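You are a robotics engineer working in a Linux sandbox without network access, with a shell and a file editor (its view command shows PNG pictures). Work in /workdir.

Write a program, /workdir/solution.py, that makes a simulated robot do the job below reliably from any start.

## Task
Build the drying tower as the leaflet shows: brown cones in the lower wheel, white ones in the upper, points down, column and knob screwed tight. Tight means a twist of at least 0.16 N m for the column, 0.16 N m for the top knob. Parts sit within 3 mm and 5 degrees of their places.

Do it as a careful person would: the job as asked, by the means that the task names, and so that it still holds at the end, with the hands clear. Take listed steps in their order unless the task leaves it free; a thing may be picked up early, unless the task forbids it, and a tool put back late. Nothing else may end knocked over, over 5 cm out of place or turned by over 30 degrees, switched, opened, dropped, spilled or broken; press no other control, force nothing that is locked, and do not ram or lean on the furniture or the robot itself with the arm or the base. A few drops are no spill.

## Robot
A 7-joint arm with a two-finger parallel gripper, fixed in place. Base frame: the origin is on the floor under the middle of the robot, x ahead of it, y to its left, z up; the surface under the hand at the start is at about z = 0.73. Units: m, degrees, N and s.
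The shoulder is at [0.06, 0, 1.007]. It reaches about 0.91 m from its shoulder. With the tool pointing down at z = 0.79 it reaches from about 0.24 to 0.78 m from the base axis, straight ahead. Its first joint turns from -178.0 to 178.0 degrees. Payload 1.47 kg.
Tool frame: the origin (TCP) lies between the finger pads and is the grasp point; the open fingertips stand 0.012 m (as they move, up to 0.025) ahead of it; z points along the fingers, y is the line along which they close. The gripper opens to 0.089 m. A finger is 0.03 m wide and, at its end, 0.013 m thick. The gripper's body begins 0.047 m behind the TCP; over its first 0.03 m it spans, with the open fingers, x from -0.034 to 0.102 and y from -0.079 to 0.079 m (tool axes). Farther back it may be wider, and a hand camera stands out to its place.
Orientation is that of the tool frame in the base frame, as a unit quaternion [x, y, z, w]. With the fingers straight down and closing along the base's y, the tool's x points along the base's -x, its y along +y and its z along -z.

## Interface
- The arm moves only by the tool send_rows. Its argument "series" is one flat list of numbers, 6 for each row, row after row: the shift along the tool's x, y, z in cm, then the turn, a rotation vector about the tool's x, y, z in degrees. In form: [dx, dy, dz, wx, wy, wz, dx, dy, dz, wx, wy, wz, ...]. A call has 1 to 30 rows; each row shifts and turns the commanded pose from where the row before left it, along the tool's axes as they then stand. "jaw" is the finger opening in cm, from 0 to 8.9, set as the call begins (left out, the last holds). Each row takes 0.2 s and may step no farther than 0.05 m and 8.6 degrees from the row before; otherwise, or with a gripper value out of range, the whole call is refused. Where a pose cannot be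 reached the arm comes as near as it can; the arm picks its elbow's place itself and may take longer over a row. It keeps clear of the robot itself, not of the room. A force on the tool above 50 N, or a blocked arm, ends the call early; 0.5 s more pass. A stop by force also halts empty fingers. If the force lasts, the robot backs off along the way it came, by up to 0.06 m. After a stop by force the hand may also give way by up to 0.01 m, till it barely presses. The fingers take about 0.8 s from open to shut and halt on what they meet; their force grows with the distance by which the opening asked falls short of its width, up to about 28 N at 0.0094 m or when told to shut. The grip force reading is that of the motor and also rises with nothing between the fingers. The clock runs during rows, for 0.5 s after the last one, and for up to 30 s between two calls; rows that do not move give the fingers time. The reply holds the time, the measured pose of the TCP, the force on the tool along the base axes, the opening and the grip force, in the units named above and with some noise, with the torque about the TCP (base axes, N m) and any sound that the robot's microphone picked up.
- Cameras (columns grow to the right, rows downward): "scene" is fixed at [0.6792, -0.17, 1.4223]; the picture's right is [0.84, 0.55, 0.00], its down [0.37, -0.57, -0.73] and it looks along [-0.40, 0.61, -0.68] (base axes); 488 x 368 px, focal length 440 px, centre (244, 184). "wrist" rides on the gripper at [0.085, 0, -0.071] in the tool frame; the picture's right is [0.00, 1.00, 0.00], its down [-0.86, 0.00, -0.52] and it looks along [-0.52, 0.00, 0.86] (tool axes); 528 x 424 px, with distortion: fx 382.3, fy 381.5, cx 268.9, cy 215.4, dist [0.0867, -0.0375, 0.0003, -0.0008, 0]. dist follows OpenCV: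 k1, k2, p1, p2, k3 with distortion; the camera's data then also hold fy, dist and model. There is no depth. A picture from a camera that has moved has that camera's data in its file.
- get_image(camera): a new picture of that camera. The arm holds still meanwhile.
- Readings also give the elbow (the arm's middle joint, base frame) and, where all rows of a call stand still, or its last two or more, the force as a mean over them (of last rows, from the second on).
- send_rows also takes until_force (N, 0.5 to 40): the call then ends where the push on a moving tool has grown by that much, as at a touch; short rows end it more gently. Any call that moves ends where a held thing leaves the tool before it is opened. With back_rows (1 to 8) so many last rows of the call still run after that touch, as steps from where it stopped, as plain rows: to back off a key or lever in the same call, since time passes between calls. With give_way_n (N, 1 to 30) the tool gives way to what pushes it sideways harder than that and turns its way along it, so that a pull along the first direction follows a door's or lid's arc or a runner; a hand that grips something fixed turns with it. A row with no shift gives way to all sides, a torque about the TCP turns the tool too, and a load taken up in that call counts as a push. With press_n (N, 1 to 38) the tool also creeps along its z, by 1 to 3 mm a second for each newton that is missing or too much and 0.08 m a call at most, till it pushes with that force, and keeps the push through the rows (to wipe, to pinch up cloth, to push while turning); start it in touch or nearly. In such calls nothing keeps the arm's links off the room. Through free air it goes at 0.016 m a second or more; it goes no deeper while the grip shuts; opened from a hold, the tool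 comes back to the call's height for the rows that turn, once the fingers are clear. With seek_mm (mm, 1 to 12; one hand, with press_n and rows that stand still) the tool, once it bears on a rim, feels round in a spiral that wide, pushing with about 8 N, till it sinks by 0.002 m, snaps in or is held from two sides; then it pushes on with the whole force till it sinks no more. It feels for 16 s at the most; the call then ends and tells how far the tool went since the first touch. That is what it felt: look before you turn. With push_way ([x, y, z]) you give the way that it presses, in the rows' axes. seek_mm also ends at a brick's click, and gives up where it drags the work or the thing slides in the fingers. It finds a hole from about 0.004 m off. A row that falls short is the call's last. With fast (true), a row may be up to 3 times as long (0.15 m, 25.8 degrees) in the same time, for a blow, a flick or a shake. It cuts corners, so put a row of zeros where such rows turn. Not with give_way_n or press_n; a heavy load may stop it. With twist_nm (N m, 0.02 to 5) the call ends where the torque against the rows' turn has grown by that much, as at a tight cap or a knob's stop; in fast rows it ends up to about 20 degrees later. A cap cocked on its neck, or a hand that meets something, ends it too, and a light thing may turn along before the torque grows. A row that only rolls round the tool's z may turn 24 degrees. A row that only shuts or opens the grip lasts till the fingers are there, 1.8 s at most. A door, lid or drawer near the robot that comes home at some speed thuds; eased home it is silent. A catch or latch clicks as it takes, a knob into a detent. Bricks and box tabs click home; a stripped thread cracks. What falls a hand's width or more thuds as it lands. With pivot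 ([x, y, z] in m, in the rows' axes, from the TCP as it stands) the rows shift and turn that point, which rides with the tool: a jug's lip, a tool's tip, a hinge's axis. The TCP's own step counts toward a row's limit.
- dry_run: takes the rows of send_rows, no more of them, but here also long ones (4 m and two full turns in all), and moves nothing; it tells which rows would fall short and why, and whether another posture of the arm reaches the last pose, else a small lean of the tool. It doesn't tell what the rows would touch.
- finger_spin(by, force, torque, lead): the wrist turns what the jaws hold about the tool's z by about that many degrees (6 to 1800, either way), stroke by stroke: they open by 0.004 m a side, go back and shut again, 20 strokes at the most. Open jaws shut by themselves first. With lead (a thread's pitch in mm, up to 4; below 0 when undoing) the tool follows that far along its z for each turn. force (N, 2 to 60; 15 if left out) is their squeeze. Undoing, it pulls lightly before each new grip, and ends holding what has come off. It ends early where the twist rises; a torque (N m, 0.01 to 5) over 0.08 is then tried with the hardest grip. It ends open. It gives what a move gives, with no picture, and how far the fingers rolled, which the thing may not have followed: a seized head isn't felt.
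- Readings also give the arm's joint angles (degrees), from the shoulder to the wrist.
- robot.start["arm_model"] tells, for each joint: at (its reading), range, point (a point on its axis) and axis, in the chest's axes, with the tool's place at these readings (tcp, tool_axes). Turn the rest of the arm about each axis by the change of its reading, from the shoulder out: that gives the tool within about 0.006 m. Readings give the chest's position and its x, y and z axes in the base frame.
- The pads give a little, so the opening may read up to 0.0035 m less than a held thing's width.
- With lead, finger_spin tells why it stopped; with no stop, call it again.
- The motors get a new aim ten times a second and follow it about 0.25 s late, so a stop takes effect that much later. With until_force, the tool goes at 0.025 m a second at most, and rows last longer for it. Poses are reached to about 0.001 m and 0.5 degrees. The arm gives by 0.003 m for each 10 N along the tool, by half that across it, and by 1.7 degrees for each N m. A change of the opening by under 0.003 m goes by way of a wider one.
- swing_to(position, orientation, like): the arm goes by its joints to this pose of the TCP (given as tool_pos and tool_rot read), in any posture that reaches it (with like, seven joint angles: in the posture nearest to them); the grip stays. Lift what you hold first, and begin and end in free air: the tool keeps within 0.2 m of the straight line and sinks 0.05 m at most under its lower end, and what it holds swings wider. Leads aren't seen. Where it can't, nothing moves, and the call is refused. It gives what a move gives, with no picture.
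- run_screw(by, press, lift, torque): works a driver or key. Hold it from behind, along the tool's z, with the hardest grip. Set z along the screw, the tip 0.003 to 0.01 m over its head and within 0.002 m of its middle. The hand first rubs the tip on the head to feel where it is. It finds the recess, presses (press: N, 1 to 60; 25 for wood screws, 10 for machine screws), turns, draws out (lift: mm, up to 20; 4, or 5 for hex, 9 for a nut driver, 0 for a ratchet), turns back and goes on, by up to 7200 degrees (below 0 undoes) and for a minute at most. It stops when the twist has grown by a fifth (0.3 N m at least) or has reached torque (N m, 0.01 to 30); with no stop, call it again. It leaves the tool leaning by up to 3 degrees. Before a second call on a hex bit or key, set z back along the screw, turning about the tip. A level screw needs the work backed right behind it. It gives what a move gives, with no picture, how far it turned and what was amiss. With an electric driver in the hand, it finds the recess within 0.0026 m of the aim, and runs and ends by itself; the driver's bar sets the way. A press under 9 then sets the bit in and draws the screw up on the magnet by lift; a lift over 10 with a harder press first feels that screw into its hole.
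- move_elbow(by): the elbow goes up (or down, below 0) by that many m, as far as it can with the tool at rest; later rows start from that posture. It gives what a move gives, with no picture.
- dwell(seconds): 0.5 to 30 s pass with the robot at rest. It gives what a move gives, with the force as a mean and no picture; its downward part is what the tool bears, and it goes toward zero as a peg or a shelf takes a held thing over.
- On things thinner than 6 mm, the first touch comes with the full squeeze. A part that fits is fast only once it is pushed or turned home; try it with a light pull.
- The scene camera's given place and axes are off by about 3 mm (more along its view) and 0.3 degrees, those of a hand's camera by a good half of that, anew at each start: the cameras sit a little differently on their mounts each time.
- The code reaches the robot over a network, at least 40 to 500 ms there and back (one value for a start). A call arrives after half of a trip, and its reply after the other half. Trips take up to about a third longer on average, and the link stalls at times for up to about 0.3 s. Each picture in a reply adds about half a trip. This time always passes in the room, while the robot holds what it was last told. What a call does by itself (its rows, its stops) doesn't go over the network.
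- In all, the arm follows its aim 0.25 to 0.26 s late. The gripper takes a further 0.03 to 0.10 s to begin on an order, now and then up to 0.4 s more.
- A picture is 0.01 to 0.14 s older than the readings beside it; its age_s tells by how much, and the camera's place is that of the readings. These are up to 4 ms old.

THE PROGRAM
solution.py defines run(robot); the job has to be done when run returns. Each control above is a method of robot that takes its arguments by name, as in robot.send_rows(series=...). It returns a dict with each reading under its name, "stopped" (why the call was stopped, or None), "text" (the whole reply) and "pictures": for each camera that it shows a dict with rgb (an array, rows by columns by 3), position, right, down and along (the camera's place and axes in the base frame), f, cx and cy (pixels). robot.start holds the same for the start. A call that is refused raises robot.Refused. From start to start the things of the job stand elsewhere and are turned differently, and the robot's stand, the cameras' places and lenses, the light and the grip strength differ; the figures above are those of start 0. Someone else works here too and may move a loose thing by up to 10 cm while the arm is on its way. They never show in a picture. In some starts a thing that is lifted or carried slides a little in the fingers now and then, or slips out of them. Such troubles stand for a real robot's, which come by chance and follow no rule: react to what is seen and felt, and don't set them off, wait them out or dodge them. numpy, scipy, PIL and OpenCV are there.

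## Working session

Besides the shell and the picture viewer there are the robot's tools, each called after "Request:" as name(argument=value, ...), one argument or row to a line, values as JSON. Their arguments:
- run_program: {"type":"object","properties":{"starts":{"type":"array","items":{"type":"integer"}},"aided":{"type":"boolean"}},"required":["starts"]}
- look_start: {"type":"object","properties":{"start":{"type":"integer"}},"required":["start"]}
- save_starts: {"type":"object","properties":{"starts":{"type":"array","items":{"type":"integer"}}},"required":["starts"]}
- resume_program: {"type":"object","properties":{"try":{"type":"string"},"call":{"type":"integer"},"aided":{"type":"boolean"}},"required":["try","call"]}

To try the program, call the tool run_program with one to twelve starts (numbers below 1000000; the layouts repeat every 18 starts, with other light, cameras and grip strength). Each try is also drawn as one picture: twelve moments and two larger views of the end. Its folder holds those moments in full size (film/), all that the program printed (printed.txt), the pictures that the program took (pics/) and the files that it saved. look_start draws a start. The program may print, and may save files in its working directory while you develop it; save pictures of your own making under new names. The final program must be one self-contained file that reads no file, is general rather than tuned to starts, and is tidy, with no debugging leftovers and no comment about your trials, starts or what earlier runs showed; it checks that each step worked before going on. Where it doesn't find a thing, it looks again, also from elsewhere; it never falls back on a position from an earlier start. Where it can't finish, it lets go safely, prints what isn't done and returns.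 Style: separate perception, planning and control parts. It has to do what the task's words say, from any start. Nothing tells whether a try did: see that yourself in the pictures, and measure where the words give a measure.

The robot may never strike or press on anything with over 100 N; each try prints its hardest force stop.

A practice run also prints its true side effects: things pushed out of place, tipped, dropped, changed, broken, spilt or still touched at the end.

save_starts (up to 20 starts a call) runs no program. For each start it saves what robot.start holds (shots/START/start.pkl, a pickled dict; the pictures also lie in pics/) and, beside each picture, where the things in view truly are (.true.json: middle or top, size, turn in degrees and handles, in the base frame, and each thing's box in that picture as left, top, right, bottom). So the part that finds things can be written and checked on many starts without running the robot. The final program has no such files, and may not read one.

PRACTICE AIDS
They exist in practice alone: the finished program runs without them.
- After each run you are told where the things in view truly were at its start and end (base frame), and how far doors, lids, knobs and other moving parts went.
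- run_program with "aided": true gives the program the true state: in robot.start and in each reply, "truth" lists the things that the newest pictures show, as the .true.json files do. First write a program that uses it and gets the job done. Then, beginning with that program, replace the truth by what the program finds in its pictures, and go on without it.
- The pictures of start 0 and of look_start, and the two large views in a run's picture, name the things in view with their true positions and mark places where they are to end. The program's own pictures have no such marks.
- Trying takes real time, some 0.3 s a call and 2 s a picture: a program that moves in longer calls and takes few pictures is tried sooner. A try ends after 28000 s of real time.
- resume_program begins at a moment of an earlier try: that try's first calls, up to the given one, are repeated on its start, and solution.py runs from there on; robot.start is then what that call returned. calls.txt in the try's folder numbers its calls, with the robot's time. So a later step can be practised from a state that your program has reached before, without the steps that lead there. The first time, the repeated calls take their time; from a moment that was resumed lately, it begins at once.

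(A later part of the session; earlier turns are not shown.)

```bash
cd /workdir && sed -n 331,700p src/p3_map.py
```

```text
    """For each pixel, the distance to the nearest of the bodies; far where there is none."""
    depth = np.full(view.clear.shape, 9.0, np.float32)
    for body in bodies:
        points = body.pose.apply(body.shape.skin)
        points = points[sample(np.ones_like(depth), view.project(points)) > 0.99]
        if len(points):
            distances, own = np.linalg.norm(points - view.eye, axis=1), np.full_like(depth, 9.0)
            np.minimum.at(own, tuple(view.project(points).astype(int).T[::-1]), distances)
            depth = np.minimum(depth, cv2.erode(own, disc_kernel(0.005 * view.focal[0] / np.median(distances))))
    return depth


class Cloud:
    """The evidence for a part's material in each cell of the space around a place.

    A view speaks for a cell or against it, unless a known body hides the cell
    or the material shows there anyway: on a known body, or on something too large.
    """

    HEIGHT = 0.23

    def __init__(self, views, tint, shape, bodies, place, span, cell):
        self.shape, self.cell = shape, cell
        self.corner = at_height(place - span, TABLE - cell / 2)
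        ticks = [np.arange(0, size, cell) for size in (2 * span, 2 * span, self.HEIGHT)]
        self.cells = self.corner + np.stack(np.meshgrid(*ticks, indexing="ij"), axis=-1)
        alike = [body for body in bodies if MATERIALS.get(body.shape) == MATERIALS[shape]]
        votes, voters = np.zeros((2, *self.cells.shape[:3]), np.float32)
        for view in views:
            found, depths = materials(view, tint), depth_map(view, bodies)
            scale = view.focal[0] / np.linalg.norm(view.eye - place)
            size = (shape.radius + 0.005) * scale
            foreign = broad((cv2.blur(found["table"], (3, 3)) < 0.5) & (depths > 5), 1.2 * size, 0.5 * size)
            telling = view.clear * (depth_map(view, alike) > 5) * ~foreign
            material = cv2.morphologyEx(found[MATERIALS[shape]], cv2.MORPH_CLOSE, disc_kernel(0.003 * scale))
            for k, layer in enumerate(self.cells):
                pixels, distances = view.project(layer), np.linalg.norm(layer - view.eye, axis=-1)
                seen = sample(telling, pixels) * (distances < sample(depths, pixels) + 0.006)
                votes[k] += seen * (sample(material, pixels) - 0.6) / 0.4
                voters[k] += seen
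        evidence = votes / (np.maximum(voters, 3) + 1)
        self.evidence = np.pad(evidence[1:-1, 1:-1, 1:-1], 1, constant_values=-0.5)
        self.gaps = self.cells[..., 2] - TABLE
        for body in bodies:
            low, high = (self.index(body.middle + k * (body.shape.radius + 0.05)) for k in (-1, 1))
            box = tuple(slice(a, b + 1) for a, b in zip(low, high))
            self.gaps[box] = np.minimum(self.gaps[box], body.distance(self.cells[box]))
        self.evidence[self.gaps < 0] = -1
        self.evidence[self.gaps > max(shape.height, 2 * shape.radius)] = -1

    def index(self, points):
        cell = np.round((points - self.corner) / self.cell).astype(int)
        return tuple(np.moveaxis(np.clip(cell, 0, np.array(self.cells.shape[:3]) - 1), -1, 0))

    def support(self, middles, axes, doubt=1.0):
        """The mean evidence inside the part, less if it hovers, for poses given by its middle and its axis.

        The doubt is the weight of the evidence against it.
        """
        skin = self.shape.skin[::len(self.shape.skin) // 50 + 1]
        core = (skin - self.shape.height / 2 * UP) * [0.7, 0.7, 0.9]
        across = unit(np.cross(axes, [0.6, 0.8, 1e-3]))
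        cells = self.index(middles[..., None, :] + core @ np.stack([across, np.cross(axes, across), axes], axis=-2))
        evidence, hovering = self.evidence[cells], np.maximum(self.gaps[cells].min(axis=-1) - 0.008, 0)
        return np.maximum(evidence, doubt * evidence).mean(axis=-1) - 20 * doubt * hovering

    def guesses(self, count):
        """Unlike poses in which the part holds the most evidence, each with that evidence; the best first."""
        dice = np.random.default_rng(0)
        smooth = gaussian_filter(np.maximum(self.evidence, 0), self.shape.radius / self.cell / 2)
        tops = smooth == maximum_filter(smooth, 3)
        middles = np.repeat(self.cells[tops][np.argsort(-smooth[tops])[:70]], 3, axis=0)
        choices = unit(dice.normal(size=(len(middles), 300, 3)))
        rows = np.arange(len(middles))
        axes = choices[rows, [self.support(middle, ways, 0.0).argmax() for middle, ways in zip(middles, choices)]]
        for size, doubt in zip(np.geomspace(1.0, 0.1, 16), np.linspace(0, 1, 16) ** 2):
            steps = dice.normal(size=(len(rows), 40, 7)) * size * (np.arange(40) > 0)[:, None]
            trial_middles = (middles[:, None] + steps[..., :1] * axes[:, None] * self.shape.height / 4
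                             + 0.003 * steps[..., 1:4])
            trial_axes = unit(axes[:, None] + 0.12 * steps[..., 4:])
            values = self.support(trial_middles, trial_axes, doubt)
            middles, axes = (trials[rows, values.argmax(axis=1)] for trials in (trial_middles, trial_axes))
        found = []
        for value, middle, axis in sorted(zip(values.max(axis=1), middles, axes), key=lambda item: -item[0]):
            if all(np.linalg.norm(middle - other.middle) > 0.02 or abs(axis @ other.pose.axis) < 0.97
                   for _, other in found):
                found.append((float(value), Body.along(self.shape, middle, axis)))
        return found[:count]


def settled(body):
    """The body set straight if it nearly stands on an end, and on the table if it nearly touches it."""
    if not 4 < body.pose.lean < 176:
        turn = np.cross(body.pose.axis, np.sign(body.pose.axis[2]) * UP)
        body = Body(body.shape, nudged(body.pose, np.append(np.zeros(3), turn), body.middle))
    gap = body.pose.apply(body.shape.skin)[:, 2].min() - TABLE
    return Body(body.shape, body.pose.shifted(-gap * UP)) if gap < 0.0035 else body


def is_new(body, known):
    """Whether a body is not one of the known ones seen anew."""
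    if body.shape is WHEEL:
        return all(np.linalg.norm(other.middle - body.middle) > 0.036 for other in known if other.shape is WHEEL)
    return all(other.distance(body.middle) > -0.001 for other in known)


def rough_poses(views, tint, shape, bodies, place, span):
    """Rough poses of a part within this span of a place, each with its evidence.

    A wheel falls more or less flat, and a standing column mirrors the table: these are sought on the map.
    """
    found, table = [], TableMap(views, tint)
    if shape is not WHEEL:
        found = Cloud(views, tint, shape, bodies, place, span, 0.0015 + span / 110).guesses(5)
    for lift in {WHEEL: (0.0, 0.015, 0.035, 0.06, 0.09, 0.125), COLUMN: (0.0, 0.03, 0.045, 0.065)}.get(shape, ()):
        found += [(evidence, Body(shape, Pose(spot + lift * UP)))
                  for spot, evidence in table.candidates(shape, lift)[:3] if level_distance(spot, place) < 1.4 * span]
    return [(evidence, body) for evidence, body in found if evidence > 0.11 and is_new(body, bodies)]


def variants(body):
    """The poses that are easily taken for this rough one."""
    shape, axis = body.shape, body.pose.axis
    if shape is KNOB:
        return [Body.along(shape, body.middle, way) for way in (UP, *map(heading, range(0, 180, 30)))]
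    if shape is WHEEL or body.pose.lean == 0:
        return [body]
    found = [body]
    if abs(axis[2]) < 0.4 and body.middle[2] < TABLE + 0.03:
        found.append(Body.along(shape, at_height(body.middle, TABLE + 0.85 * shape.radius), heading(bearing(axis))))
    if abs(axis[2]) > 0.95 and body.middle[2] < TABLE + 0.08:
        found.append(Body(shape, Pose(at_height(body.middle, TABLE))))
    return found + [other.flipped() for other in found]


def refine(views, body, others):
    """Fits a part to the views from a rough pose. Returns it and how sure that is: two views have to confirm it."""
    shape = body.shape
    reaches = {WHEEL: (16, 12, 8, 6, 4), COLUMN: (9, 6, 4)}.get(shape, (6, 4))
    body, _ = fit(views, body, ANY_WAY * 0.5, others, body.middle, reaches)
    if shape is WHEEL:
        body = spin_to_holes(views, body, others)
    elif shape is not KNOB:
        body = slide_along(views, body, others)
    elif ends_swapped(views, body, others):
        body = body.flipped()
    body, share = fit(views, body, ANY_WAY * 0.5, others, body.middle)
    singly = sorted(fit([view], body, SLIDE * 0.01, others, reaches=(2,))[1] for view in views)
    return body, min(share, 1.2 * singly[-2]) * is_new(body, others)


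def find_fallen(views, tint, guess, bodies):
    """The part near where it is guessed to be, in any pose, from close views; and how sure that is."""
    seeds = [guess, *(body for _, body in rough_poses(views, tint, guess.shape, bodies, guess.middle, 0.11))]
    best = max((refine(views, body, bodies) for seed in seeds for body in variants(seed)), key=lambda result: result[1])
    if guess.shape in CONES:
        best = max(best, refine(views, best[0].flipped(), bodies), key=lambda result: result[1])
    return settled(best[0]), best[1]


def hints(views, scene, shape, centres):
    """Rough poses around the centres in which views from above suggest a missing part, the likeliest first."""
    slots = [slot for slot in scene.slots if shape in CONES and is_new(Body(shape, slot), scene.bodies)]
    found = [(1.0, cone) for cone in find_cones(views, scene.tint, slots, scene.bodies) if cone.shape is shape]
    for centre in centres:
        nearest = sorted(views, key=lambda view: level_distance(view.eye, centre))[:5]
        found += rough_poses(nearest, scene.tint, shape, scene.bodies, at_height(centre, TABLE + 0.05), 0.28)
    guesses = []
    for _, body in sorted(found, key=lambda guess: -guess[0]):
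        apart = all(level_distance(body.middle, other.middle) > 0.05 for other in guesses)
        if apart and scene.surroundings.admits(body):
            guesses.append(body)
    return guesses[:3]


class Surroundings:
    """What the table map tells beyond the known bodies: free room, the front edge, tall things."""

    TALL, LEAN = 0.28, 0.35

    def __init__(self, table, bodies):
        self.table = table
        bare, seen = table.bare()
        floor = np.dstack([table.cells, np.full(bare.shape, TABLE + 0.008)])
        known = np.zeros_like(bare)
        for body in bodies:
            near = np.abs(table.cells - body.position[:2]).max(axis=-1) < body.shape.radius + 0.01
            known[near] |= body.distance(floor[near]) < 0.008
        self.room = cv2.distanceTransform((bare | known).astype(np.uint8), cv2.DIST_L2, 5) * table.CELL
        unknown = cv2.morphologyEx((seen & ~bare & ~known).astype(np.uint8), cv2.MORPH_OPEN, np.ones((11, 11)))
        self.foreign = cv2.dilate(unknown, disc_kernel(2)) > 0
        radii = np.arange(0.15, table.SPAN, 0.01)
        rays = at_height(SHOULDER, TABLE) + circle(1.0, 0.0, 480)[:, None] * radii[:, None]
        inside = np.all((rays[..., :2] > table.cells[0, 0]) & (rays[..., :2] < table.cells[-1, -1]), axis=-1)
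        past_edge = np.cumsum((bare | known)[table.index(rays)] & inside, axis=1) > 2
        tall = past_edge & inside & (unknown[table.index(rays)] > 0)
        points = []
        for height in np.arange(0.0, self.TALL, 0.02):
            solid = (tall & np.roll(tall, int(height * self.LEAN / 0.01), axis=1)).astype(np.uint8)
            points.append(rays[solid > cv2.erode(solid, np.ones((3, 3)))] + height * UP)
        self.tall = np.vstack(points)

    def admits(self, body):
        """Whether a body lies over the table within the arm's reach, and is not just the edge of something else."""
        edge = body.shape in CONES and self.foreign[self.table.index(body.middle)]
        over_table = self.room_at(body.middle + circle(0.08, 0.0, 12)).max() > 0.01
        return reach_of(body.middle) < 0.85 and over_table and not edge

    def room_at(self, points):
        """How far the table reaches around these points, apart from the known bodies on it."""
        return self.room[self.table.index(points)]


class Scene:
    """What is known of the table: the tower, the loose parts, the block and the surroundings."""

    def __init__(self):
        self.tower, self.loose, self.tint, self.surroundings = None, [], None, None

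    @property
    def bodies(self):
        return (self.tower.bodies if self.tower else []) + self.loose

    @property
    def missing(self):
        """The shapes of the parts that are neither mounted nor found, in the leaflet's order."""
        shapes = [step.shape for step in STEPS[self.tower.done if self.tower else 0:]]
        for body in self.loose:
            if body.shape in shapes:
                shapes.remove(body.shape)
        return shapes

    @property
    def slots(self):
        return [block.pose * Pose(slot) for block in self.loose if block.shape is BLOCK for slot in BLOCK_SLOTS]

    def add(self, body):
        """Takes note of a part if one like it is missing, and tells so. A cone in a slot gets that slot's pose."""
        for slot in self.slots if body.shape in CONES and body.pose.lean < 10 else []:
            if level_distance(slot.position, body.position) < 0.005 and body.position[2] < slot.position[2] + 0.012:
                body = Body(body.shape, slot)
        new = body.shape in self.missing and is_new(body, self.loose)
        if new:
            self.loose.append(body)
        return new

    def remove(self, body):
        """Forgets a loose part, or a cone in the uppermost wheel."""
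        if body in self.loose:
            self.loose.remove(body)
        else:
            self.tower = self.tower.without(body)

    def stands_ready(self, body):
        """Whether a loose part stands as the kit has it: a cone in a slot, any other upright on the table."""
        in_slot = any(np.allclose(slot.position, body.position, atol=0.004) for slot in self.slots)
        return body.pose.lean < 4 and (in_slot if body.shape in CONES else body.position[2] < TABLE + 0.004)

    def follow_block(self, table):
        """Finds the carrying block, and moves the cones in its slots along with it. Returns block and cones."""
        pose, score = table.block()
        kept = [body for body in self.loose if body.shape is BLOCK]
        kept += [body for body in self.loose if body.shape in CONES and self.stands_ready(body)]
        if score < 0.4:
            return kept
        block, _ = locate(table.views, Body(BLOCK, pose))
        if not kept:
            self.loose.append(block)
            return [block]
        shift = block.spun(180 * (abs(wrap(block.pose.yaw - kept[0].pose.yaw)) > 90)).pose * kept[0].pose.inverse()
        for body in kept:
            body.pose = shift * body.pose
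        return kept

    def survey(self, views, untouched):
        """Updates the scene from views from above, and tells whether they show the tower.

        Parts that are still where they were are kept. While the kit is untouched, all parts stand upright.
        """
        self.tint = table_tint(views)
        table = TableMap(views, self.tint)
        tower = find_tower(table, self.tower)
        self.tower = tower or self.tower
        kept = self.follow_block(table)
        for body in [body for body in self.loose if body not in kept]:
            seen, share = locate(views, body, besides(self.bodies, body), 0.4)
            if share > 0.4:
                kept.append(seen)
        self.loose = kept
        if untouched:
            for cone in find_cones(views, self.tint, self.slots, kept[:1]):
                self.add(cone)
            for shape in (WHEEL, KNOB, COLUMN):
                for body in find_upright(table, shape, self.missing.count(shape), self.bodies):
                    self.add(body)
        self.surroundings = Surroundings(table, self.bodies)
        return bool(tower)
```

```bash
cd /workdir && sed -n 1,300p src/p4_plan.py
```

```text
# ======================================================================================
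# Planning
# ======================================================================================

SHOULDER_HEIGHT, UPPER_ARM, FOREARM, ARM_LENGTH, ARM_RADIUS = 1.007, 0.2977, 0.3512, 0.637, 0.07


class Posture:
    """The arm with its elbow up and its tool at a pose. Places are counted from the shoulder."""

    ORIGIN = at_height(SHOULDER, SHOULDER_HEIGHT)

    def __init__(self, tool):
        self.across, _, self.along = tool.rotation.as_matrix().T
        self.flange = tool.position - 0.247 * self.along - self.ORIGIN
        self.wrist = self.flange
        self.forearm = unit(heading(bearing(self.flange)) - 0.7 * UP)
        for _ in range(6):
            self.offset = unit(self.forearm - (self.forearm @ self.along) * self.along)
            before, self.wrist = self.wrist, self.flange - 0.076 * self.offset
            span, out = np.linalg.norm(self.wrist), heading(bearing(self.wrist))
            cosine = (span ** 2 + FOREARM ** 2 - UPPER_ARM ** 2) / (2 * span * FOREARM)
            slope = np.arcsin(self.wrist[2] / span) - np.arccos(min(cosine, 1.0))
            self.elbow = self.wrist - FOREARM * (np.cos(slope) * out + np.sin(slope) * UP)
            self.dip = 0.2225 - slope
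            self.forearm = np.cos(self.dip) * out - np.sin(self.dip) * UP
            self.settled = np.linalg.norm(self.wrist - before) < 0.001
            if self.settled:
                break

    def joints(self):
        turn = bearing(self.wrist)
        lean = np.degrees(np.arctan2(self.elbow @ heading(turn), self.elbow[2])) - 10.16
        inward = -np.sin(self.dip) * heading(turn) - np.cos(self.dip) * UP
        wrist = np.degrees([np.arctan2(self.along @ heading(turn + 90), self.along @ inward),
                            np.arccos(np.clip(self.along @ self.forearm, -1, 1)),
                            np.arctan2(np.cross(self.offset, self.across) @ self.along, self.offset @ self.across)])
        return [float(angle) for angle in (turn, lean, 0.0, 90 - lean + np.degrees(self.dip), *wrist)]

    @property
    def plain(self):
        """Whether the elbow is not folded up, the forearm not turned over and the wrist well bent."""
        fold = 165 if self.along[2] < -0.99 else 152     # with a leaning tool the true fold is less certain
        return self.settled and self.joints[3] < fold and abs(self.joints[4]) < 105 and self.joints[5] > 15

    @property
    def spine(self):
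        """Points along the middle of the forearm and the wrist, in the base frame."""
        return self.ORIGIN + np.vstack([np.linspace(self.elbow, self.wrist, 11)[3:],
                                        np.linspace(self.wrist, self.flange, 4)[1:]])


@dataclass(frozen=True)
class Aim:
    """A tool pose with the fingers closing along a level line.

    The roll is the bearing of the camera's side, counted from straight outward.
    The pitch swings the fingers from straight down toward that side.
    """

    position: np.ndarray
    roll: float = 0.0
    pitch: float = 0.0

    @staticmethod
    def of(pose):
        side = bearing(pose.rotation.apply([0.0, 1.0, 0.0])) + 90
        pitch = np.degrees(np.arctan2(pose.axis @ heading(side), -pose.axis[2]))
        return Aim(pose.position, wrap(side - azimuth(pose.position)), float(pitch))

    @staticmethod
    def facing(side, pitch, point, place):
        """The aim with the camera toward this bearing that puts a point of the tool frame on a place."""
        position = place - Aim(place, side - azimuth(place), pitch).pose.rotation.apply(point)
        return Aim(position, wrap(side - azimuth(position)), pitch)

    @property
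    def side(self):
        return azimuth(self.position) + self.roll

    def pose(self):
        return Pose(self.position, Rotation.from_euler("ZYX", [self.side, -self.pitch, 180], degrees=True))

    def shifted(self, offset):
        """The same orientation in the room at another place."""
        position = self.position + offset
        return Aim(position, self.roll + wrap(azimuth(self.position) - azimuth(position)), self.pitch)

    def backed(self, distance):
        return self.shifted(-distance * self.pose.axis)

    def raised(self, height):
        return self.shifted(height * UP)

    def posture(self):
        return Posture(self.pose)

    @property
    def reachable(self):
        wrist = self.posture.wrist
        return (np.linalg.norm(wrist) <= ARM_LENGTH and np.hypot(*wrist[:2]) > 0.16 and reach_of(self.position) > 0.2
                and self.posture.plain and max(abs(self.roll), abs(self.posture.joints[6])) <= 160)

    def pulled_in(self):
        """The aim, pitched less and moved level toward the shoulder as far as the wrist and the arm's length demand."""
        aim = self
        while abs(aim.pitch) > 4 and not aim.posture.plain:
            aim = replace(aim, pitch=aim.pitch - 4 * np.sign(aim.pitch))
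        for _ in range(4):
            excess = np.linalg.norm(aim.posture.wrist) - ARM_LENGTH
            if excess > 0:
                aim = aim.shifted(-1.1 * excess * heading(bearing(aim.posture.wrist)))
        return aim

    def toward(self, other, share):
        return Aim(self.position + share * (other.position - self.position),
                   self.roll + share * (other.roll - self.roll), self.pitch + share * (other.pitch - self.pitch))

    def line_to(self, other, step, turn=7.5):
        """Aims on the straight way to the other, no farther apart than the step and the turn."""
        length = np.linalg.norm(other.position - self.position)
        nearest = min(reach_of(self.position), reach_of(other.position))
        swept = abs(other.roll - self.roll) + np.degrees(length / nearest)
        count = max(int(np.ceil(max(length / step, np.hypot(swept, other.pitch - self.pitch) / turn))), 1)
        return [self.toward(other, (k + 1) / count) for k in range(count)]


@dataclass(frozen=True)
class Handle:
    """How a part is held, and from how far it is looked at before."""

    heights: tuple      # places on its axis where it may be gripped, the best first
    depth: float        # how far the fingertips reach past that place when it stands
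    wide: float         # opening on the way in and out
    squeeze: float      # by how much the opening that is asked for falls short of its width
    standoff: float


CONE_HANDLE = Handle((0.073, 0.06, 0.047, 0.032, 0.018), 0.008, 0.023, 0.0035, 0.09)
HANDLES = {WHEEL: Handle((0.034,), 0.007, 0.05, 0.032, 0.12),
           COLUMN: Handle((0.055, 0.04, 0.025), 0.008, 0.045, 0.024, 0.12),
           KNOB: Handle((0.013, 0.015, 0.008), 0.006, 0.048, 0.029, 0.12),
           BROWN: CONE_HANDLE,
           WHITE: CONE_HANDLE}


@dataclass(frozen=True)
class Seat:
    """A place for a part. The part meets it this much higher and slides down from there."""

    pose: Pose
    entry: float = 0.0
    keyed: bool = False     # whether a wheel's holes have to point as the pose says


@dataclass(frozen=True)
class Grasp:
    """Where the fingers take a part, how wide it is there, and the shift that frees it."""

    aim: Aim
    width: float
    way_out: np.ndarray


@dataclass(frozen=True)
class Push:
    """Where the nearly shut fingertips come down behind a part, and how they shift from there."""

    OPENING, LENGTH, STANDOFF = 0.006, 0.07, 0.09

    body: Body
    aim: Aim
    shift: np.ndarray


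def sides(pose, step=15):
    """Bearings of the camera's side that keep the pose's axis between the fingers, with its lean that way."""
    if not 4 < pose.lean < 176:
        return [(azimuth(pose.position) + roll, 180.0 * (pose.lean > 90)) for roll in range(-150, 151, step)]
    return [(bearing(pose.axis), pose.lean), (bearing(pose.axis) + 180, -pose.lean)]


def pad_point(pitch, depth, width):
    """The middle of the level line across the finger pad that lies this far over the pad's lowest corner."""
    sine, cosine = max(abs(np.sin(np.radians(pitch))), 1e-6), np.cos(np.radians(pitch))
    across = (np.clip((depth - 0.02 * cosine) / sine, 0, 0.03) + min(depth / sine, 0.03)) / 2
    return [np.sign(pitch) * (across - 0.015), 0.0, fingertip(width) - (depth - across * sine) / cosine]


def holds(body):
    """The ways to take a body: the cost of the pitch and of the place on the body, the aim and the width."""
    handle = HANDLES[body.shape]
    upright = body.pose.lean < 4
    for rank, height in enumerate(handle.heights[:1] if upright else handle.heights):
        width = 2 * float(np.interp(height + 0.004 * (body.shape in CONES), *body.shape.profile.T))
        depth = handle.depth if abs(body.pose.axis[2]) > 0.8 else width / 2 - 0.0018
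        for side, lean in sides(body.pose):
            in_line = [] if upright or abs(lean) > 40 else [-lean]
            for pitch in [*in_line, *range(-40, 81, 10)]:
                points = [] if body.shape is WHEEL and abs(pitch + lean) > 35 else [pad_point(pitch, depth, width)]
                if body.shape is KNOB and not upright and abs(pitch) > 25:
                    points += [[x, 0.0, fingertip(width) - 0.003] for x in (0.0, -0.002 * np.sign(pitch))]
                for point in points:
                    yield abs(pitch) / 15 + rank / 2, Aim.facing(side, pitch, point, body.point(height)), width


def placing(held, pose, side, lean=0.0):
    """The aim, with the camera toward this side, that brings a held body to a pose's place and lean."""
    slant = np.degrees(np.arctan2(held.pose.axis[0], -held.pose.axis[2]))
    return Aim.facing(side, wrap(slant - lean), held.position, pose.position)


def placings(held, seat):
    """The ways to bring a held body to a seat."""
    if not seat.keyed:
        return [placing(held, seat.pose, side, lean) for side, lean in sides(seat.pose, 10)]
    first = seat.pose.yaw - (placing(held, seat.pose, 0.0).pose * held.pose).yaw
    return [placing(held, seat.pose, first + k * HOLE_STEP) for k in range(5)]


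@functools.lru_cache(maxsize=32)
def hand_skin(*openings):
    """Points on the faces of the hand's boxes, at each of these openings."""
    points = []
    for box in {box for opening in openings for box in hand_boxes(opening)}:
        grid = np.stack(np.meshgrid(*(np.linspace(a, b, int(abs(b - a) / 0.012) + 2) for a, b in box)), axis=-1)
        points.append(grid[np.isclose(grid[..., None], box).any(axis=(-1, -2))])
    return np.vstack(points)


class Planner:
    """Chooses grasps, placings and ways that keep the hand clear of what is on the table.

    Aims like those that have failed before cost more, so that a new try goes another way.
    """

    MARGIN = 0.015
    UNDERSIDE = ARM_RADIUS * np.vstack([-UP, circle(0.5, -0.87, 6), circle(0.87, -0.5, 10)])

    def __init__(self, bodies, surroundings, failed=()):
        self.bodies, self.surroundings, self.table, self.failed = bodies, surroundings, surroundings.table, failed
        self.solid = np.vstack([np.empty((0, 3)), *(body.pose.apply(body.shape.skin) for body in bodies)])
        self.skyline = self.relief(self.solid, 0.004)

    def canopy(self):
        """The relief that ways through the air keep above."""
        return np.maximum(self.relief(self.solid, self.MARGIN), self.relief(self.surroundings.tall, 0.01)) + self.MARGIN

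    def without(self, *bodies):
        return Planner([body for body in self.bodies if body not in bodies], self.surroundings, self.failed)

    def relief(self, points, margin):
        """A map of the highest point within the margin around each cell of the table."""
        heights = np.full(self.table.cells.shape[:2], TABLE, np.float32)
        np.maximum.at(heights, self.table.index(points), points[:, 2])
        return cv2.dilate(heights, disc_kernel(margin / self.table.CELL + 0.5))

    def sunk(self, relief, aim, opening, held=None):
        """How far the forearm, the hand or what is between its fingers lies under a relief; below zero if over it."""
        opening = round(opening, 3)
        hand = ([hand_skin(opening), held.pose.apply(held.shape.skin)] if held
                else [hand_skin(opening, 0.55 * opening, 0.1 * opening)])
        arm = aim.posture.spine[:, None] + self.UNDERSIDE
        points = np.vstack([aim.pose.apply(np.vstack(hand)), *arm])
        return float((relief[self.table.index(points)] - points[:, 2]).max())

    @staticmethod
    def gaps(points, aim, opening):
        """Distance of the points from each piece of the hand and from the forearm."""
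        boxes, spine = np.array(hand_boxes(opening))[..., None], aim.posture.spine
        local = aim.pose.rotation.as_matrix().T @ (points - aim.position).T
        near = (local[2] < 0.06) & (np.abs(local[0]) < 0.17) & (np.abs(local[1]) < 0.15)
        local = np.ascontiguousarray(local[:, near])
        beyond = np.abs(local - boxes.mean(axis=2)) - np.ptp(boxes, axis=2) / 2
        high = points[points[:, 2] > spine[:, 2].min() - ARM_RADIUS - 0.03]
        return np.append(beyond.max(axis=1).min(axis=1, initial=1.0), cdist(high, spine).min(initial=1.0) - ARM_RADIUS)

    def crowding(self, aim, opening):
        """A cost that grows as the hand nears things; infinite where it would touch a known one."""
        over_table = min(aim.pose.apply(hand_skin(round(opening, 3)))[:, 2].min(),
                         aim.posture.spine[:, 2].min() - ARM_RADIUS) - TABLE
        gaps = np.append(self.gaps(self.solid, aim, opening), over_table) if over_table > 0.0007 else np.zeros(1)
        if gaps.min() < 0.0007:
            return np.inf
        doubtful = self.gaps(self.surroundings.tall, aim, opening).min()
        return np.exp(-gaps / 0.005).sum() + 2 * np.exp(-max(doubtful, -0.03) / self.MARGIN)

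    def passage(self, aim, shift, opening, held=None):
        """The crowding on the straight way from the aim; infinite unless there is open sky at its end."""
        if self.sunk(self.skyline, aim.shifted(shift), opening, held) > 0 or not aim.shifted(shift / 3).reachable:
            return np.inf
        count = int(np.linalg.norm(shift) / 0.02) + 1
        return max(self.crowding(aim.shifted(shift * (k + 1) / count), opening) for k in range(count))
```

```bash
cd /workdir && sed -n 301,600p src/p4_plan.py; cat src/p5_arm.py
```

```text
    def way_out(self, aim, width, held):
        """The cheapest shift that frees a gripped body, with its cost: upward, or else out from under something."""
        for height in (0.03, 0.06):
            cost = self.passage(aim, height * UP, width, held)
            if cost < np.inf:
                return cost / 2, height * UP
        best, body = (np.inf, None), Body(held.shape, aim.pose * held.pose)
        for shift in (0.06 * heading(aim.side + turn) + 0.01 * UP for turn in range(0, 360, 45)):
            if all(body.distance(self.solid - shift * share).min() > -0.002 for share in np.linspace(0.15, 1, 7)):
                best = min(best, (1 + self.passage(aim, shift, width, held), shift), key=lambda option: option[0])
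        return best

    @staticmethod
    def twist(aim, roll):
        """The cost of a wrist that is rolled far, or far from where it was."""
        return abs(aim.roll) * (0.002 + abs(aim.pitch) / 4000) + abs(aim.roll - roll) * 0.001

    def risk(self, aim):
        """The cost of an aim that has failed before, or of a nearly straight wrist, which follows its aim badly."""
        failures = sum(np.linalg.norm(other.position - aim.position) < 0.02
                       and np.hypot(wrap(other.side - aim.side), other.pitch - aim.pitch) < 25 for other in self.failed)
        return failures ** 2 + max(35 - aim.posture.joints[5], 0) / 8 * (abs(aim.pitch) > 20)

    def best_placing(self, held, seats, roll):
        """The cheapest placing of a held body on any of the seats: cost, aim and seat."""
        wide, best = HANDLES[held.shape].wide, (np.inf, None, None)
        options = [(self.twist(aim, roll) + abs(aim.pitch) / 30, aim, seat)
                   for seat in seats for aim in placings(held, seat) if -62 < aim.pitch < 82]
        for cost, aim, seat in sorted(options, key=lambda option: option[0]):
            rise = (seat.entry + self.MARGIN) * UP
            if cost < best[0] and aim.reachable and aim.shifted(rise).reachable:
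                cost += self.risk(aim) + self.crowding(aim, wide)
                if cost < best[0]:
                    cost += max(self.passage(aim, shift, wide) for shift in (rise, -0.045 * aim.pose.axis)) / 2
                if cost < best[0]:
                    best = (cost, aim, seat)
        return best

    def grasps(self, body, roll, wanted):
        """The wanted grasps of a body that the hand can get into and out of, with their costs; the plainest first."""
        handle, rest = HANDLES[body.shape], self.without(body)
        options = [(cost + self.twist(aim, roll), aim, width) for cost, aim, width in holds(body)]
        for cost, aim, width in sorted(options, key=lambda option: option[0]):
            held = Body(body.shape, aim.pose.inverse() * body.pose)
            if aim.reachable and wanted(cost, held):
                cost += self.risk(aim) + self.crowding(aim, handle.wide)
                if wanted(cost, held):
                    cost += self.passage(aim, -handle.standoff * aim.pose.axis, handle.wide) / 2
                if wanted(cost, held):
                    extra, shift = rest.way_out(aim, width, held)
                    if wanted(cost + extra, held):
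                        yield cost + extra, Grasp(aim, width, shift), held

    def best_grasp(self, body, seats, roll, straight=False):
        """The cheapest grasp from which the body can go to one of the seats, or None.

        A straight grasp has the body's axis along the tool's, as screwing needs it.
        """
        rest, best, onward = self.without(body), (np.inf, None), {}

        def kind(held):
            return tuple(np.round(np.append(held.position * 1500, held.pose.axis * 30)))

        def wanted(cost, held):
            return cost + onward.get(kind(held), 0.0) < best[0] and not (straight and held.pose.lean < 177)

        for cost, grasp, held in self.grasps(body, roll, wanted):
            if kind(held) not in onward:
                onward[kind(held)] = rest.best_placing(held, seats, grasp.aim.roll)[0]
            if wanted(cost, held):
                best = (cost + onward[kind(held)], grasp)
        return best[1]

    def pushes(self, body):
        """The level pushes that a body on the table is free to follow, each with the room that it then has."""
        solid, skin = self.without(body).solid, body.pose.apply(body.shape.skin) - at_height(body.middle, TABLE)
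        for way in circle(1.0, 0.0, 24) if skin[:, 2].min() < 0.004 else []:
            gaps = [body.distance(solid - length * way).min() for length in np.linspace(0.01, Push.LENGTH, 7)]
            if min(gaps) > -0.001 and self.surroundings.room_at(body.middle + Push.LENGTH * way) > 0.05:
                rear = (skin[np.abs(skin @ np.cross(UP, way)) < 0.017] @ way).min()
                place = at_height(body.middle + (rear - 0.018) * way, TABLE + 0.006)
                for side, pitch in itertools.product(range(0, 360, 20), range(-45, 76, 15)):
                    aim = Aim.facing(side, pitch, pad_point(pitch, 0.004, Push.OPENING), place)
                    yield gaps[-1], Push(body, aim, Push.LENGTH * way)

    def best_push(self, body, roll):
        """The cheapest push that takes a body more into the open, or None."""
        rest, best = self.without(body), (np.inf, None)
        for room, push in self.pushes(body):
            aim = push.aim
            cost = self.twist(aim, roll) + abs(aim.pitch) / 30 - 100 * min(room, 0.06)
            if cost < best[0] and aim.reachable:
                cost += self.risk(aim) + rest.crowding(aim, Push.OPENING)
                if cost < best[0] and self.crowding(aim, Push.OPENING) < np.inf:
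                    cost += (self.passage(aim, -Push.STANDOFF * aim.pose.axis, Push.OPENING)
                             + rest.passage(aim, push.shift, Push.OPENING)) / 2
                    best = min(best, (cost, push), key=lambda option: option[0])
        return best[1]

    def route(self, start, goal, opening, held=None):
        """A clear way as three legs: up, across and down. A part is carried low, and over bare table."""
        relief = self.canopy if held else self.canopy + self.MARGIN
        vias = [[]]
        if level_distance(start.position, goal.position) > 0.05:
            vias += [[start.position + length * heading(angle)]
                     for length in (0.07, 0.14) for angle in range(0, 360, 30)]
        ways = [self.contour(start, goal, via, relief, opening, held)
                for via in vias if all(reach_of(place) > 0.28 for place in via)]
        clutter = cv2.blur((self.skyline > TABLE) + 3.0 * (self.surroundings.room == 0), (41, 41))

        def cost(way):
            places = np.array([(aim.pose * held.pose if held else aim).position for aim in (start, *way, goal)])
            exposure = 15 * (places[:, 2] - TABLE) + 8 * clutter[self.table.index(places)] * bool(held)
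            return np.linalg.norm(np.diff(places, axis=0), axis=1) @ (1 + (exposure[1:] + exposure[:-1]) / 2)

        way = min(ways, key=cost)
        return [[aim.pulled_in() for aim in start.line_to(start.raised(way[0].position[2] - start.position[2]), 0.035)],
                way[:0:-2][::-1],
                [aim.pulled_in() for aim in goal.raised(way[-1].position[2] - goal.position[2]).line_to(goal, 0.035)]]

    def contour(self, start, goal, vias, relief, opening, held):
        """Aims from over the start to over the goal that stay above the relief, with one rise and one fall."""
        corners = np.array([at_height(place, 0.0) for place in (start.position, *vias, goal.position)])
        marks = np.append(0, np.cumsum(np.linalg.norm(np.diff(corners, axis=0), axis=1) + 1e-6))
        turn = np.hypot(goal.roll - start.roll, goal.pitch - start.pitch)
        along = np.linspace(0, marks[-1], int(max(marks[-1] / 0.013, turn / 3.5)) + 2)
        places = np.column_stack([np.interp(along, marks, x) for x in corners.T])
        level = [replace(start.toward(goal, mark / marks[-1]), position=place) for mark, place in zip(along, places)]
        heights = np.full(len(level), min(start.position[2], goal.position[2]))
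        heights[[0, -1]] = start.position[2], goal.position[2]
        for _ in range(2):
            way = [aim.raised(height).pulled_in() for aim, height in zip(level, heights)]
            heights += np.maximum([self.sunk(relief, aim, opening, held) for aim in way], 0)
            heights = np.minimum(np.maximum.accumulate(heights), np.maximum.accumulate(heights[::-1])[::-1])
            heights = (heights - 1.3 * np.abs(along - along[:, None])).max(axis=1)
        return [aim.raised(height).pulled_in() for aim, height in zip(level, heights)]

    def in_the_clear(self, aim, opening):
        """An aim near this one that the arm reaches with room around the hand; rather aside than higher up."""
        shifts = np.vstack([np.zeros(3), *(circle(length, 0.0, 8) for length in (0.04, 0.08, 0.13))])
        options = [aim.shifted(shift).pulled_in() for shift in shifts]
        for _ in range(2):
            options = [option.raised(max(self.sunk(self.canopy, option, opening), 0)).pulled_in() for option in options]
        return min(options, key=lambda option: np.linalg.norm((option.position - aim.position) * [1, 1, 1.5])
                   + (not option.reachable))

    def free_spots(self, radius, near, count=6):
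        """Bare places well within reach that have this much room around them, the nearest first."""
        spots = np.array([at_height(SHOULDER, TABLE) + reach * heading(azimuth(near) + turn)
                          for reach in np.arange(0.34, 0.65, 0.03) for turn in range(-90, 91, 4)])
        room = self.surroundings.room_at(spots)
        for body in self.bodies:
            room = np.minimum(room, body.distance(spots + 0.008 * UP))
        merit = np.minimum(room - radius, 0.06) * 6 - np.linalg.norm(spots - near, axis=1)
        chosen = []
        for k in np.argsort(-merit):
            if room[k] > radius and all(level_distance(spots[k], spot) > 0.05 for spot in chosen):
                chosen.append(spots[k])
        return chosen[:count]

    def stands(self, shape, slots, near):
        """Seats off the tower where a part can stand: free slots for a cone, bare table for the others."""
        if shape in CONES:
            return [Seat(slot, BLOCK.height - BLOCK_SLOTS[0][2]) for slot in slots
                    if Body(shape, slot.shifted(0.03 * UP)).distance(self.solid).min() > 0.002]
        return [Seat(Pose(spot)) for spot in self.free_spots(shape.radius + 0.035, near)]

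    def beds(self, shape, near):
        """Seats where a part lies across the arm's reach, from where it can be stood up."""
        spots = self.free_spots(0.07, at_height(SHOULDER, TABLE) + 0.48 * heading(azimuth(near)))
        return [Seat(Body.along(shape, spot + (shape.radius + 0.0015) * UP, heading(azimuth(spot) + turn)).pose)
                for spot in spots if shape is not WHEEL for turn in (-100, -60, 60, 100)]


def tower_seat(tower, hole):
    """The seat of the tower's next part. A wheel's holes lie over those below, or one points outward."""
    step = STEPS[tower.done]
    if step.shape is WHEEL:
        tower = tower.turned(tower.done > 0, tower.yaws[0] if tower.done else azimuth(tower.position))
    return Seat(tower.place(tower.done, hole), step.entry, keyed=step.shape is WHEEL)


def tower_seats(tower, loose):
    """The seats for the tower's next part that no loose body covers, by their holes."""
    points = np.vstack([np.zeros(3), *(body.pose.apply(body.shape.skin) for body in loose)])
    seats = {hole: tower_seat(tower, hole) for hole in tower.open_holes()}
    return {hole: seat for hole, seat in seats.items()
            if Body(STEPS[tower.done].shape, seat.pose).distance(points).min() > 0}


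def is_engaged(body, tower):
    """Whether a part that is to be screwed on next already sits on its stud."""
    step, offset = STEPS[tower.done], body.position - tower.place(tower.done).position
    centred = body.pose.lean < 4 and np.hypot(*offset[:2]) < 0.003
    return bool(step.torque) and centred and offset[2] < step.entry - 0.0015


@dataclass(frozen=True)
class Move:
    """A part to take, its grasp, and the seats off the tower where it may go; none if it is to be mounted."""

    body: Body
    grasp: Grasp
    seats: tuple = ()


class Strategy:
    """Decides which part to move next for the leaflet's current step, and where to."""

    def __init__(self, scene, planner, roll):
        self.scene, self.planner, self.roll, self.step = scene, planner, roll, STEPS[scene.tower.done]

    def next_move(self):
        """A move, or else a push, or None.

        Fallen parts go first, while there is most room around them; of the others the farthest.
        """
        parts = sorted((body for body in self.scene.loose if body.shape is self.step.shape),
                       key=lambda body: -reach_of(body.position))
        groups = [[body for body in parts if self.scene.stands_ready(body) == ready] for ready in (False, True)]
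        moves = (way(self.planner, body) for group in groups
                 for way in (self.to_tower, self.aside, self.room_for) for body in group)
        pushes = (self.planner.best_push(body, self.roll) for body in groups[0])
        return next((move for move in itertools.chain(moves, pushes) if move), None)

    def to_tower(self, planner, body):
        seats = tower_seats(self.scene.tower, besides(self.scene.loose, body)).values()
        grasp = planner.best_grasp(body, seats, self.roll, straight=bool(self.step.torque))
        return grasp and Move(body, grasp)

    def aside(self, planner, body, wanted=None):
        """A move to a better place off the tower, out of the way of a wanted move."""
        for seats in (planner.stands(body.shape, self.scene.slots, body.middle), planner.beds(body.shape, body.middle)):
            seats = tuple(seat for seat in seats if not (wanted and self.hinders(Body(body.shape, seat.pose), wanted)))
            grasp = planner.best_grasp(body, seats, self.roll) if seats else None
            if grasp:
                return Move(body, grasp, seats)
        return None

    def hinders(self, other, move):
        alone, handle, aim = Planner([other], self.scene.surroundings), HANDLES[move.body.shape], move.grasp.aim
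        held = Body(move.body.shape, aim.pose.inverse() * move.body.pose)
        return np.isinf(alone.crowding(aim, handle.wide)
                        + alone.passage(aim, -handle.standoff * aim.pose.axis, handle.wide)
                        + alone.passage(aim, move.grasp.way_out, move.grasp.width, held))

    def room_for(self, planner, body):
        """A move of a neighbour that keeps the hand from a body."""
        movable = [other for other in self.scene.loose if other.shape is not BLOCK and other is not body]
        movable += self.scene.tower.cones if self.step.shape in CONES else []
        movable.sort(key=lambda other: body.distance(other.pose.apply(other.shape.skin)).min())
        for count in (1, 2, 4, 10):
            freed = planner.without(*movable[:count])
            wanted = self.to_tower(freed, body) or self.aside(freed, body)
            for other in movable[:count] if wanted else []:
                if self.hinders(other, wanted):
                    due = other.shape is self.step.shape and other in self.scene.loose
                    move = (due and self.to_tower(planner, other)) or self.aside(planner, other, wanted)
                    if move:
                        return move
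        return None


# ======================================================================================
# Control
# ======================================================================================

class Setback(Exception):
    """A step did not work out, but the job may go on after a new look at the table."""


class Refusal(Setback):
    """The robot would not make a call; nothing has moved."""


class Arm:
    """The robot's calls. Rows are relative, so the commanded pose is tracked here."""

    def __init__(self, robot):
        self.robot = robot
        self.mount = np.zeros(6)
        self.read(robot.start)
        self.commanded, self.exact = self.tool, False
        self.jaw, self.width = self.opening, None   # the opening asked for, and the width of a firm hold

    def read(self, reply):
        self.tool = Pose(np.array(reply["tool_pos"]), Rotation.from_quat(reply["tool_rot"]))
        self.opening, self.joints = reply["opening"], reply["joint angles"]
        self.stopped = reply.get("stopped") or ""

    def call(self, control, ends_at=None, **arguments):
        """Makes a call that should leave the commanded pose at `ends_at`. Tells whether it ran to its end."""
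        try:
            self.read(getattr(self.robot, control)(**arguments))
        except self.robot.Refused as refusal:
            raise Refusal(f"the robot refused a call: {refusal}") from refusal
        if self.stopped or ends_at is None:
            self.commanded, self.exact = self.tool, False
        else:
            self.commanded = ends_at
        if self.width and (self.opening < 0.87 * self.width or "left the tool" in self.stopped):
            self.width = None
            raise Setback("the part slipped in the fingers")
        return not self.stopped

    @property
    def aim(self):
        """The commanded pose, its roll counted the way that the wrist is wound."""
        aim, wound = Aim.of(self.commanded), self.joints[4] + self.joints[6]
        return replace(aim, roll=wrap(aim.roll + wound) - wound)

    @property
    def contorted(self):
        """Whether the upper arm, the forearm or the wrist has turned over."""
        return abs(self.joints[2]) > 85 or abs(self.joints[4]) > 130 or self.joints[5] < 0

    def send(self, poses, **options):
        """Sends the tool through the poses, a row for each. Tells whether it got to the end."""
        for first in range(0, len(poses), 30):
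            way = [self.commanded, *poses[first:first + 30]]
            rows = [a.inverse() * b for a, b in zip(way, way[1:])]
            series = [float(x) for row in rows for x in (*row.position * 100, *row.rotation.as_rotvec(degrees=True))]
            if not self.call("send_rows", way[-1], series=series, **options):
                return False
        return True

    def move(self, *aims, **options):
        """Moves through free air by way of the aims, easing into the last one. If it falls short, it goes back."""
        way = [self.aim]
        for aim in aims:
            way += way[-1].line_to(aim, 0.036, 8.0)
        way[-1:] = [way[-2].toward(way[-1], share) for share in (0.6, 0.85, 0.96, 1.0)]
        if not self.send([aim.pose for aim in way[1:]], **options):
            raise Setback(f"a move was stopped: {self.stopped}")
        if np.linalg.norm(self.tool.position - self.commanded.position) > 0.006:
            self.send([aim.pose for aim in way[-2::-1]])
            self.exact = False
            raise Setback("the arm fell short of its aim")

    def feel(self, offset, force, gentle=0.006):
        """Shifts the tool slowly, and slower still over the last stretch. Tells whether a touch stopped it."""
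        start, length, way = self.commanded, np.linalg.norm(offset), unit(offset)
        brisk = max(length - gentle, 0.0)
        marks = [*np.linspace(0, brisk, int(np.ceil(brisk / 0.005)) + 1)[1:],
                 *np.linspace(brisk, length, int(np.ceil((length - brisk) / 0.0015)) + 1)[1:]]
        if self.send([start.shifted(way * mark) for mark in marks], until_force=force):
            return False
        self.commanded = start.shifted(way * ((self.tool.position - start.position) @ way))
        return True

    def seek(self, width):
        """Pushes down lightly and feels round for a hole or a stud. Tells whether it was found."""
        down = self.commanded.rotation.inv().apply(-UP).tolist()
        self.call("send_rows", series=[0.0] * 48, press_n=6, push_way=down, seek_mm=width * 1000)
        return "it sank" in self.stopped

    def spin(self, angle, torque):
        """Turns what the fingers hold along the kit's thread. Tells whether it came tight, and whether it is gone."""
        self.width = None
        self.call("finger_spin", by=angle, force=15, torque=torque, lead=float(np.sign(angle)) * 1.25)
        return "torque" in self.stopped, "nothing" in self.stopped

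    def swing(self, aim, like=None):
        """Goes by the joints to the aim, by default in the plain posture; the commanded pose is then exact."""
        pose, like = aim.pose, like or aim.posture.joints
        if not self.call("swing_to", pose, position=pose.position.tolist(),
                         orientation=pose.rotation.as_quat().tolist(), like=like):
            raise Setback(f"a swing was stopped: {self.stopped}")
        self.exact = True

    def settle(self):
        """Brings a drifted elbow up, and makes the commanded pose exact after a call that left it in doubt."""
        aim = self.aim
        if abs(self.joints[2]) > 20:
            self.call("move_elbow", by=0.3)
        if not self.exact:
            self.swing(aim, self.joints)

    def grip(self, opening):
        self.jaw, self.width = opening, None
        self.send([self.commanded], jaw=opening * 100)

    def holds_something(self):
        """Shuts the fingers a little more, and tells whether they meet anything."""
        if self.jaw and not self.width:
            self.grip(max(self.jaw - 0.0035, 0.0))
        return self.opening > self.jaw + 0.002

    def look(self):
        picture = self.robot.get_image(camera="wrist")["pictures"]["wrist"]
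        return View(picture, self.mount, self.tool, self.opening)
```

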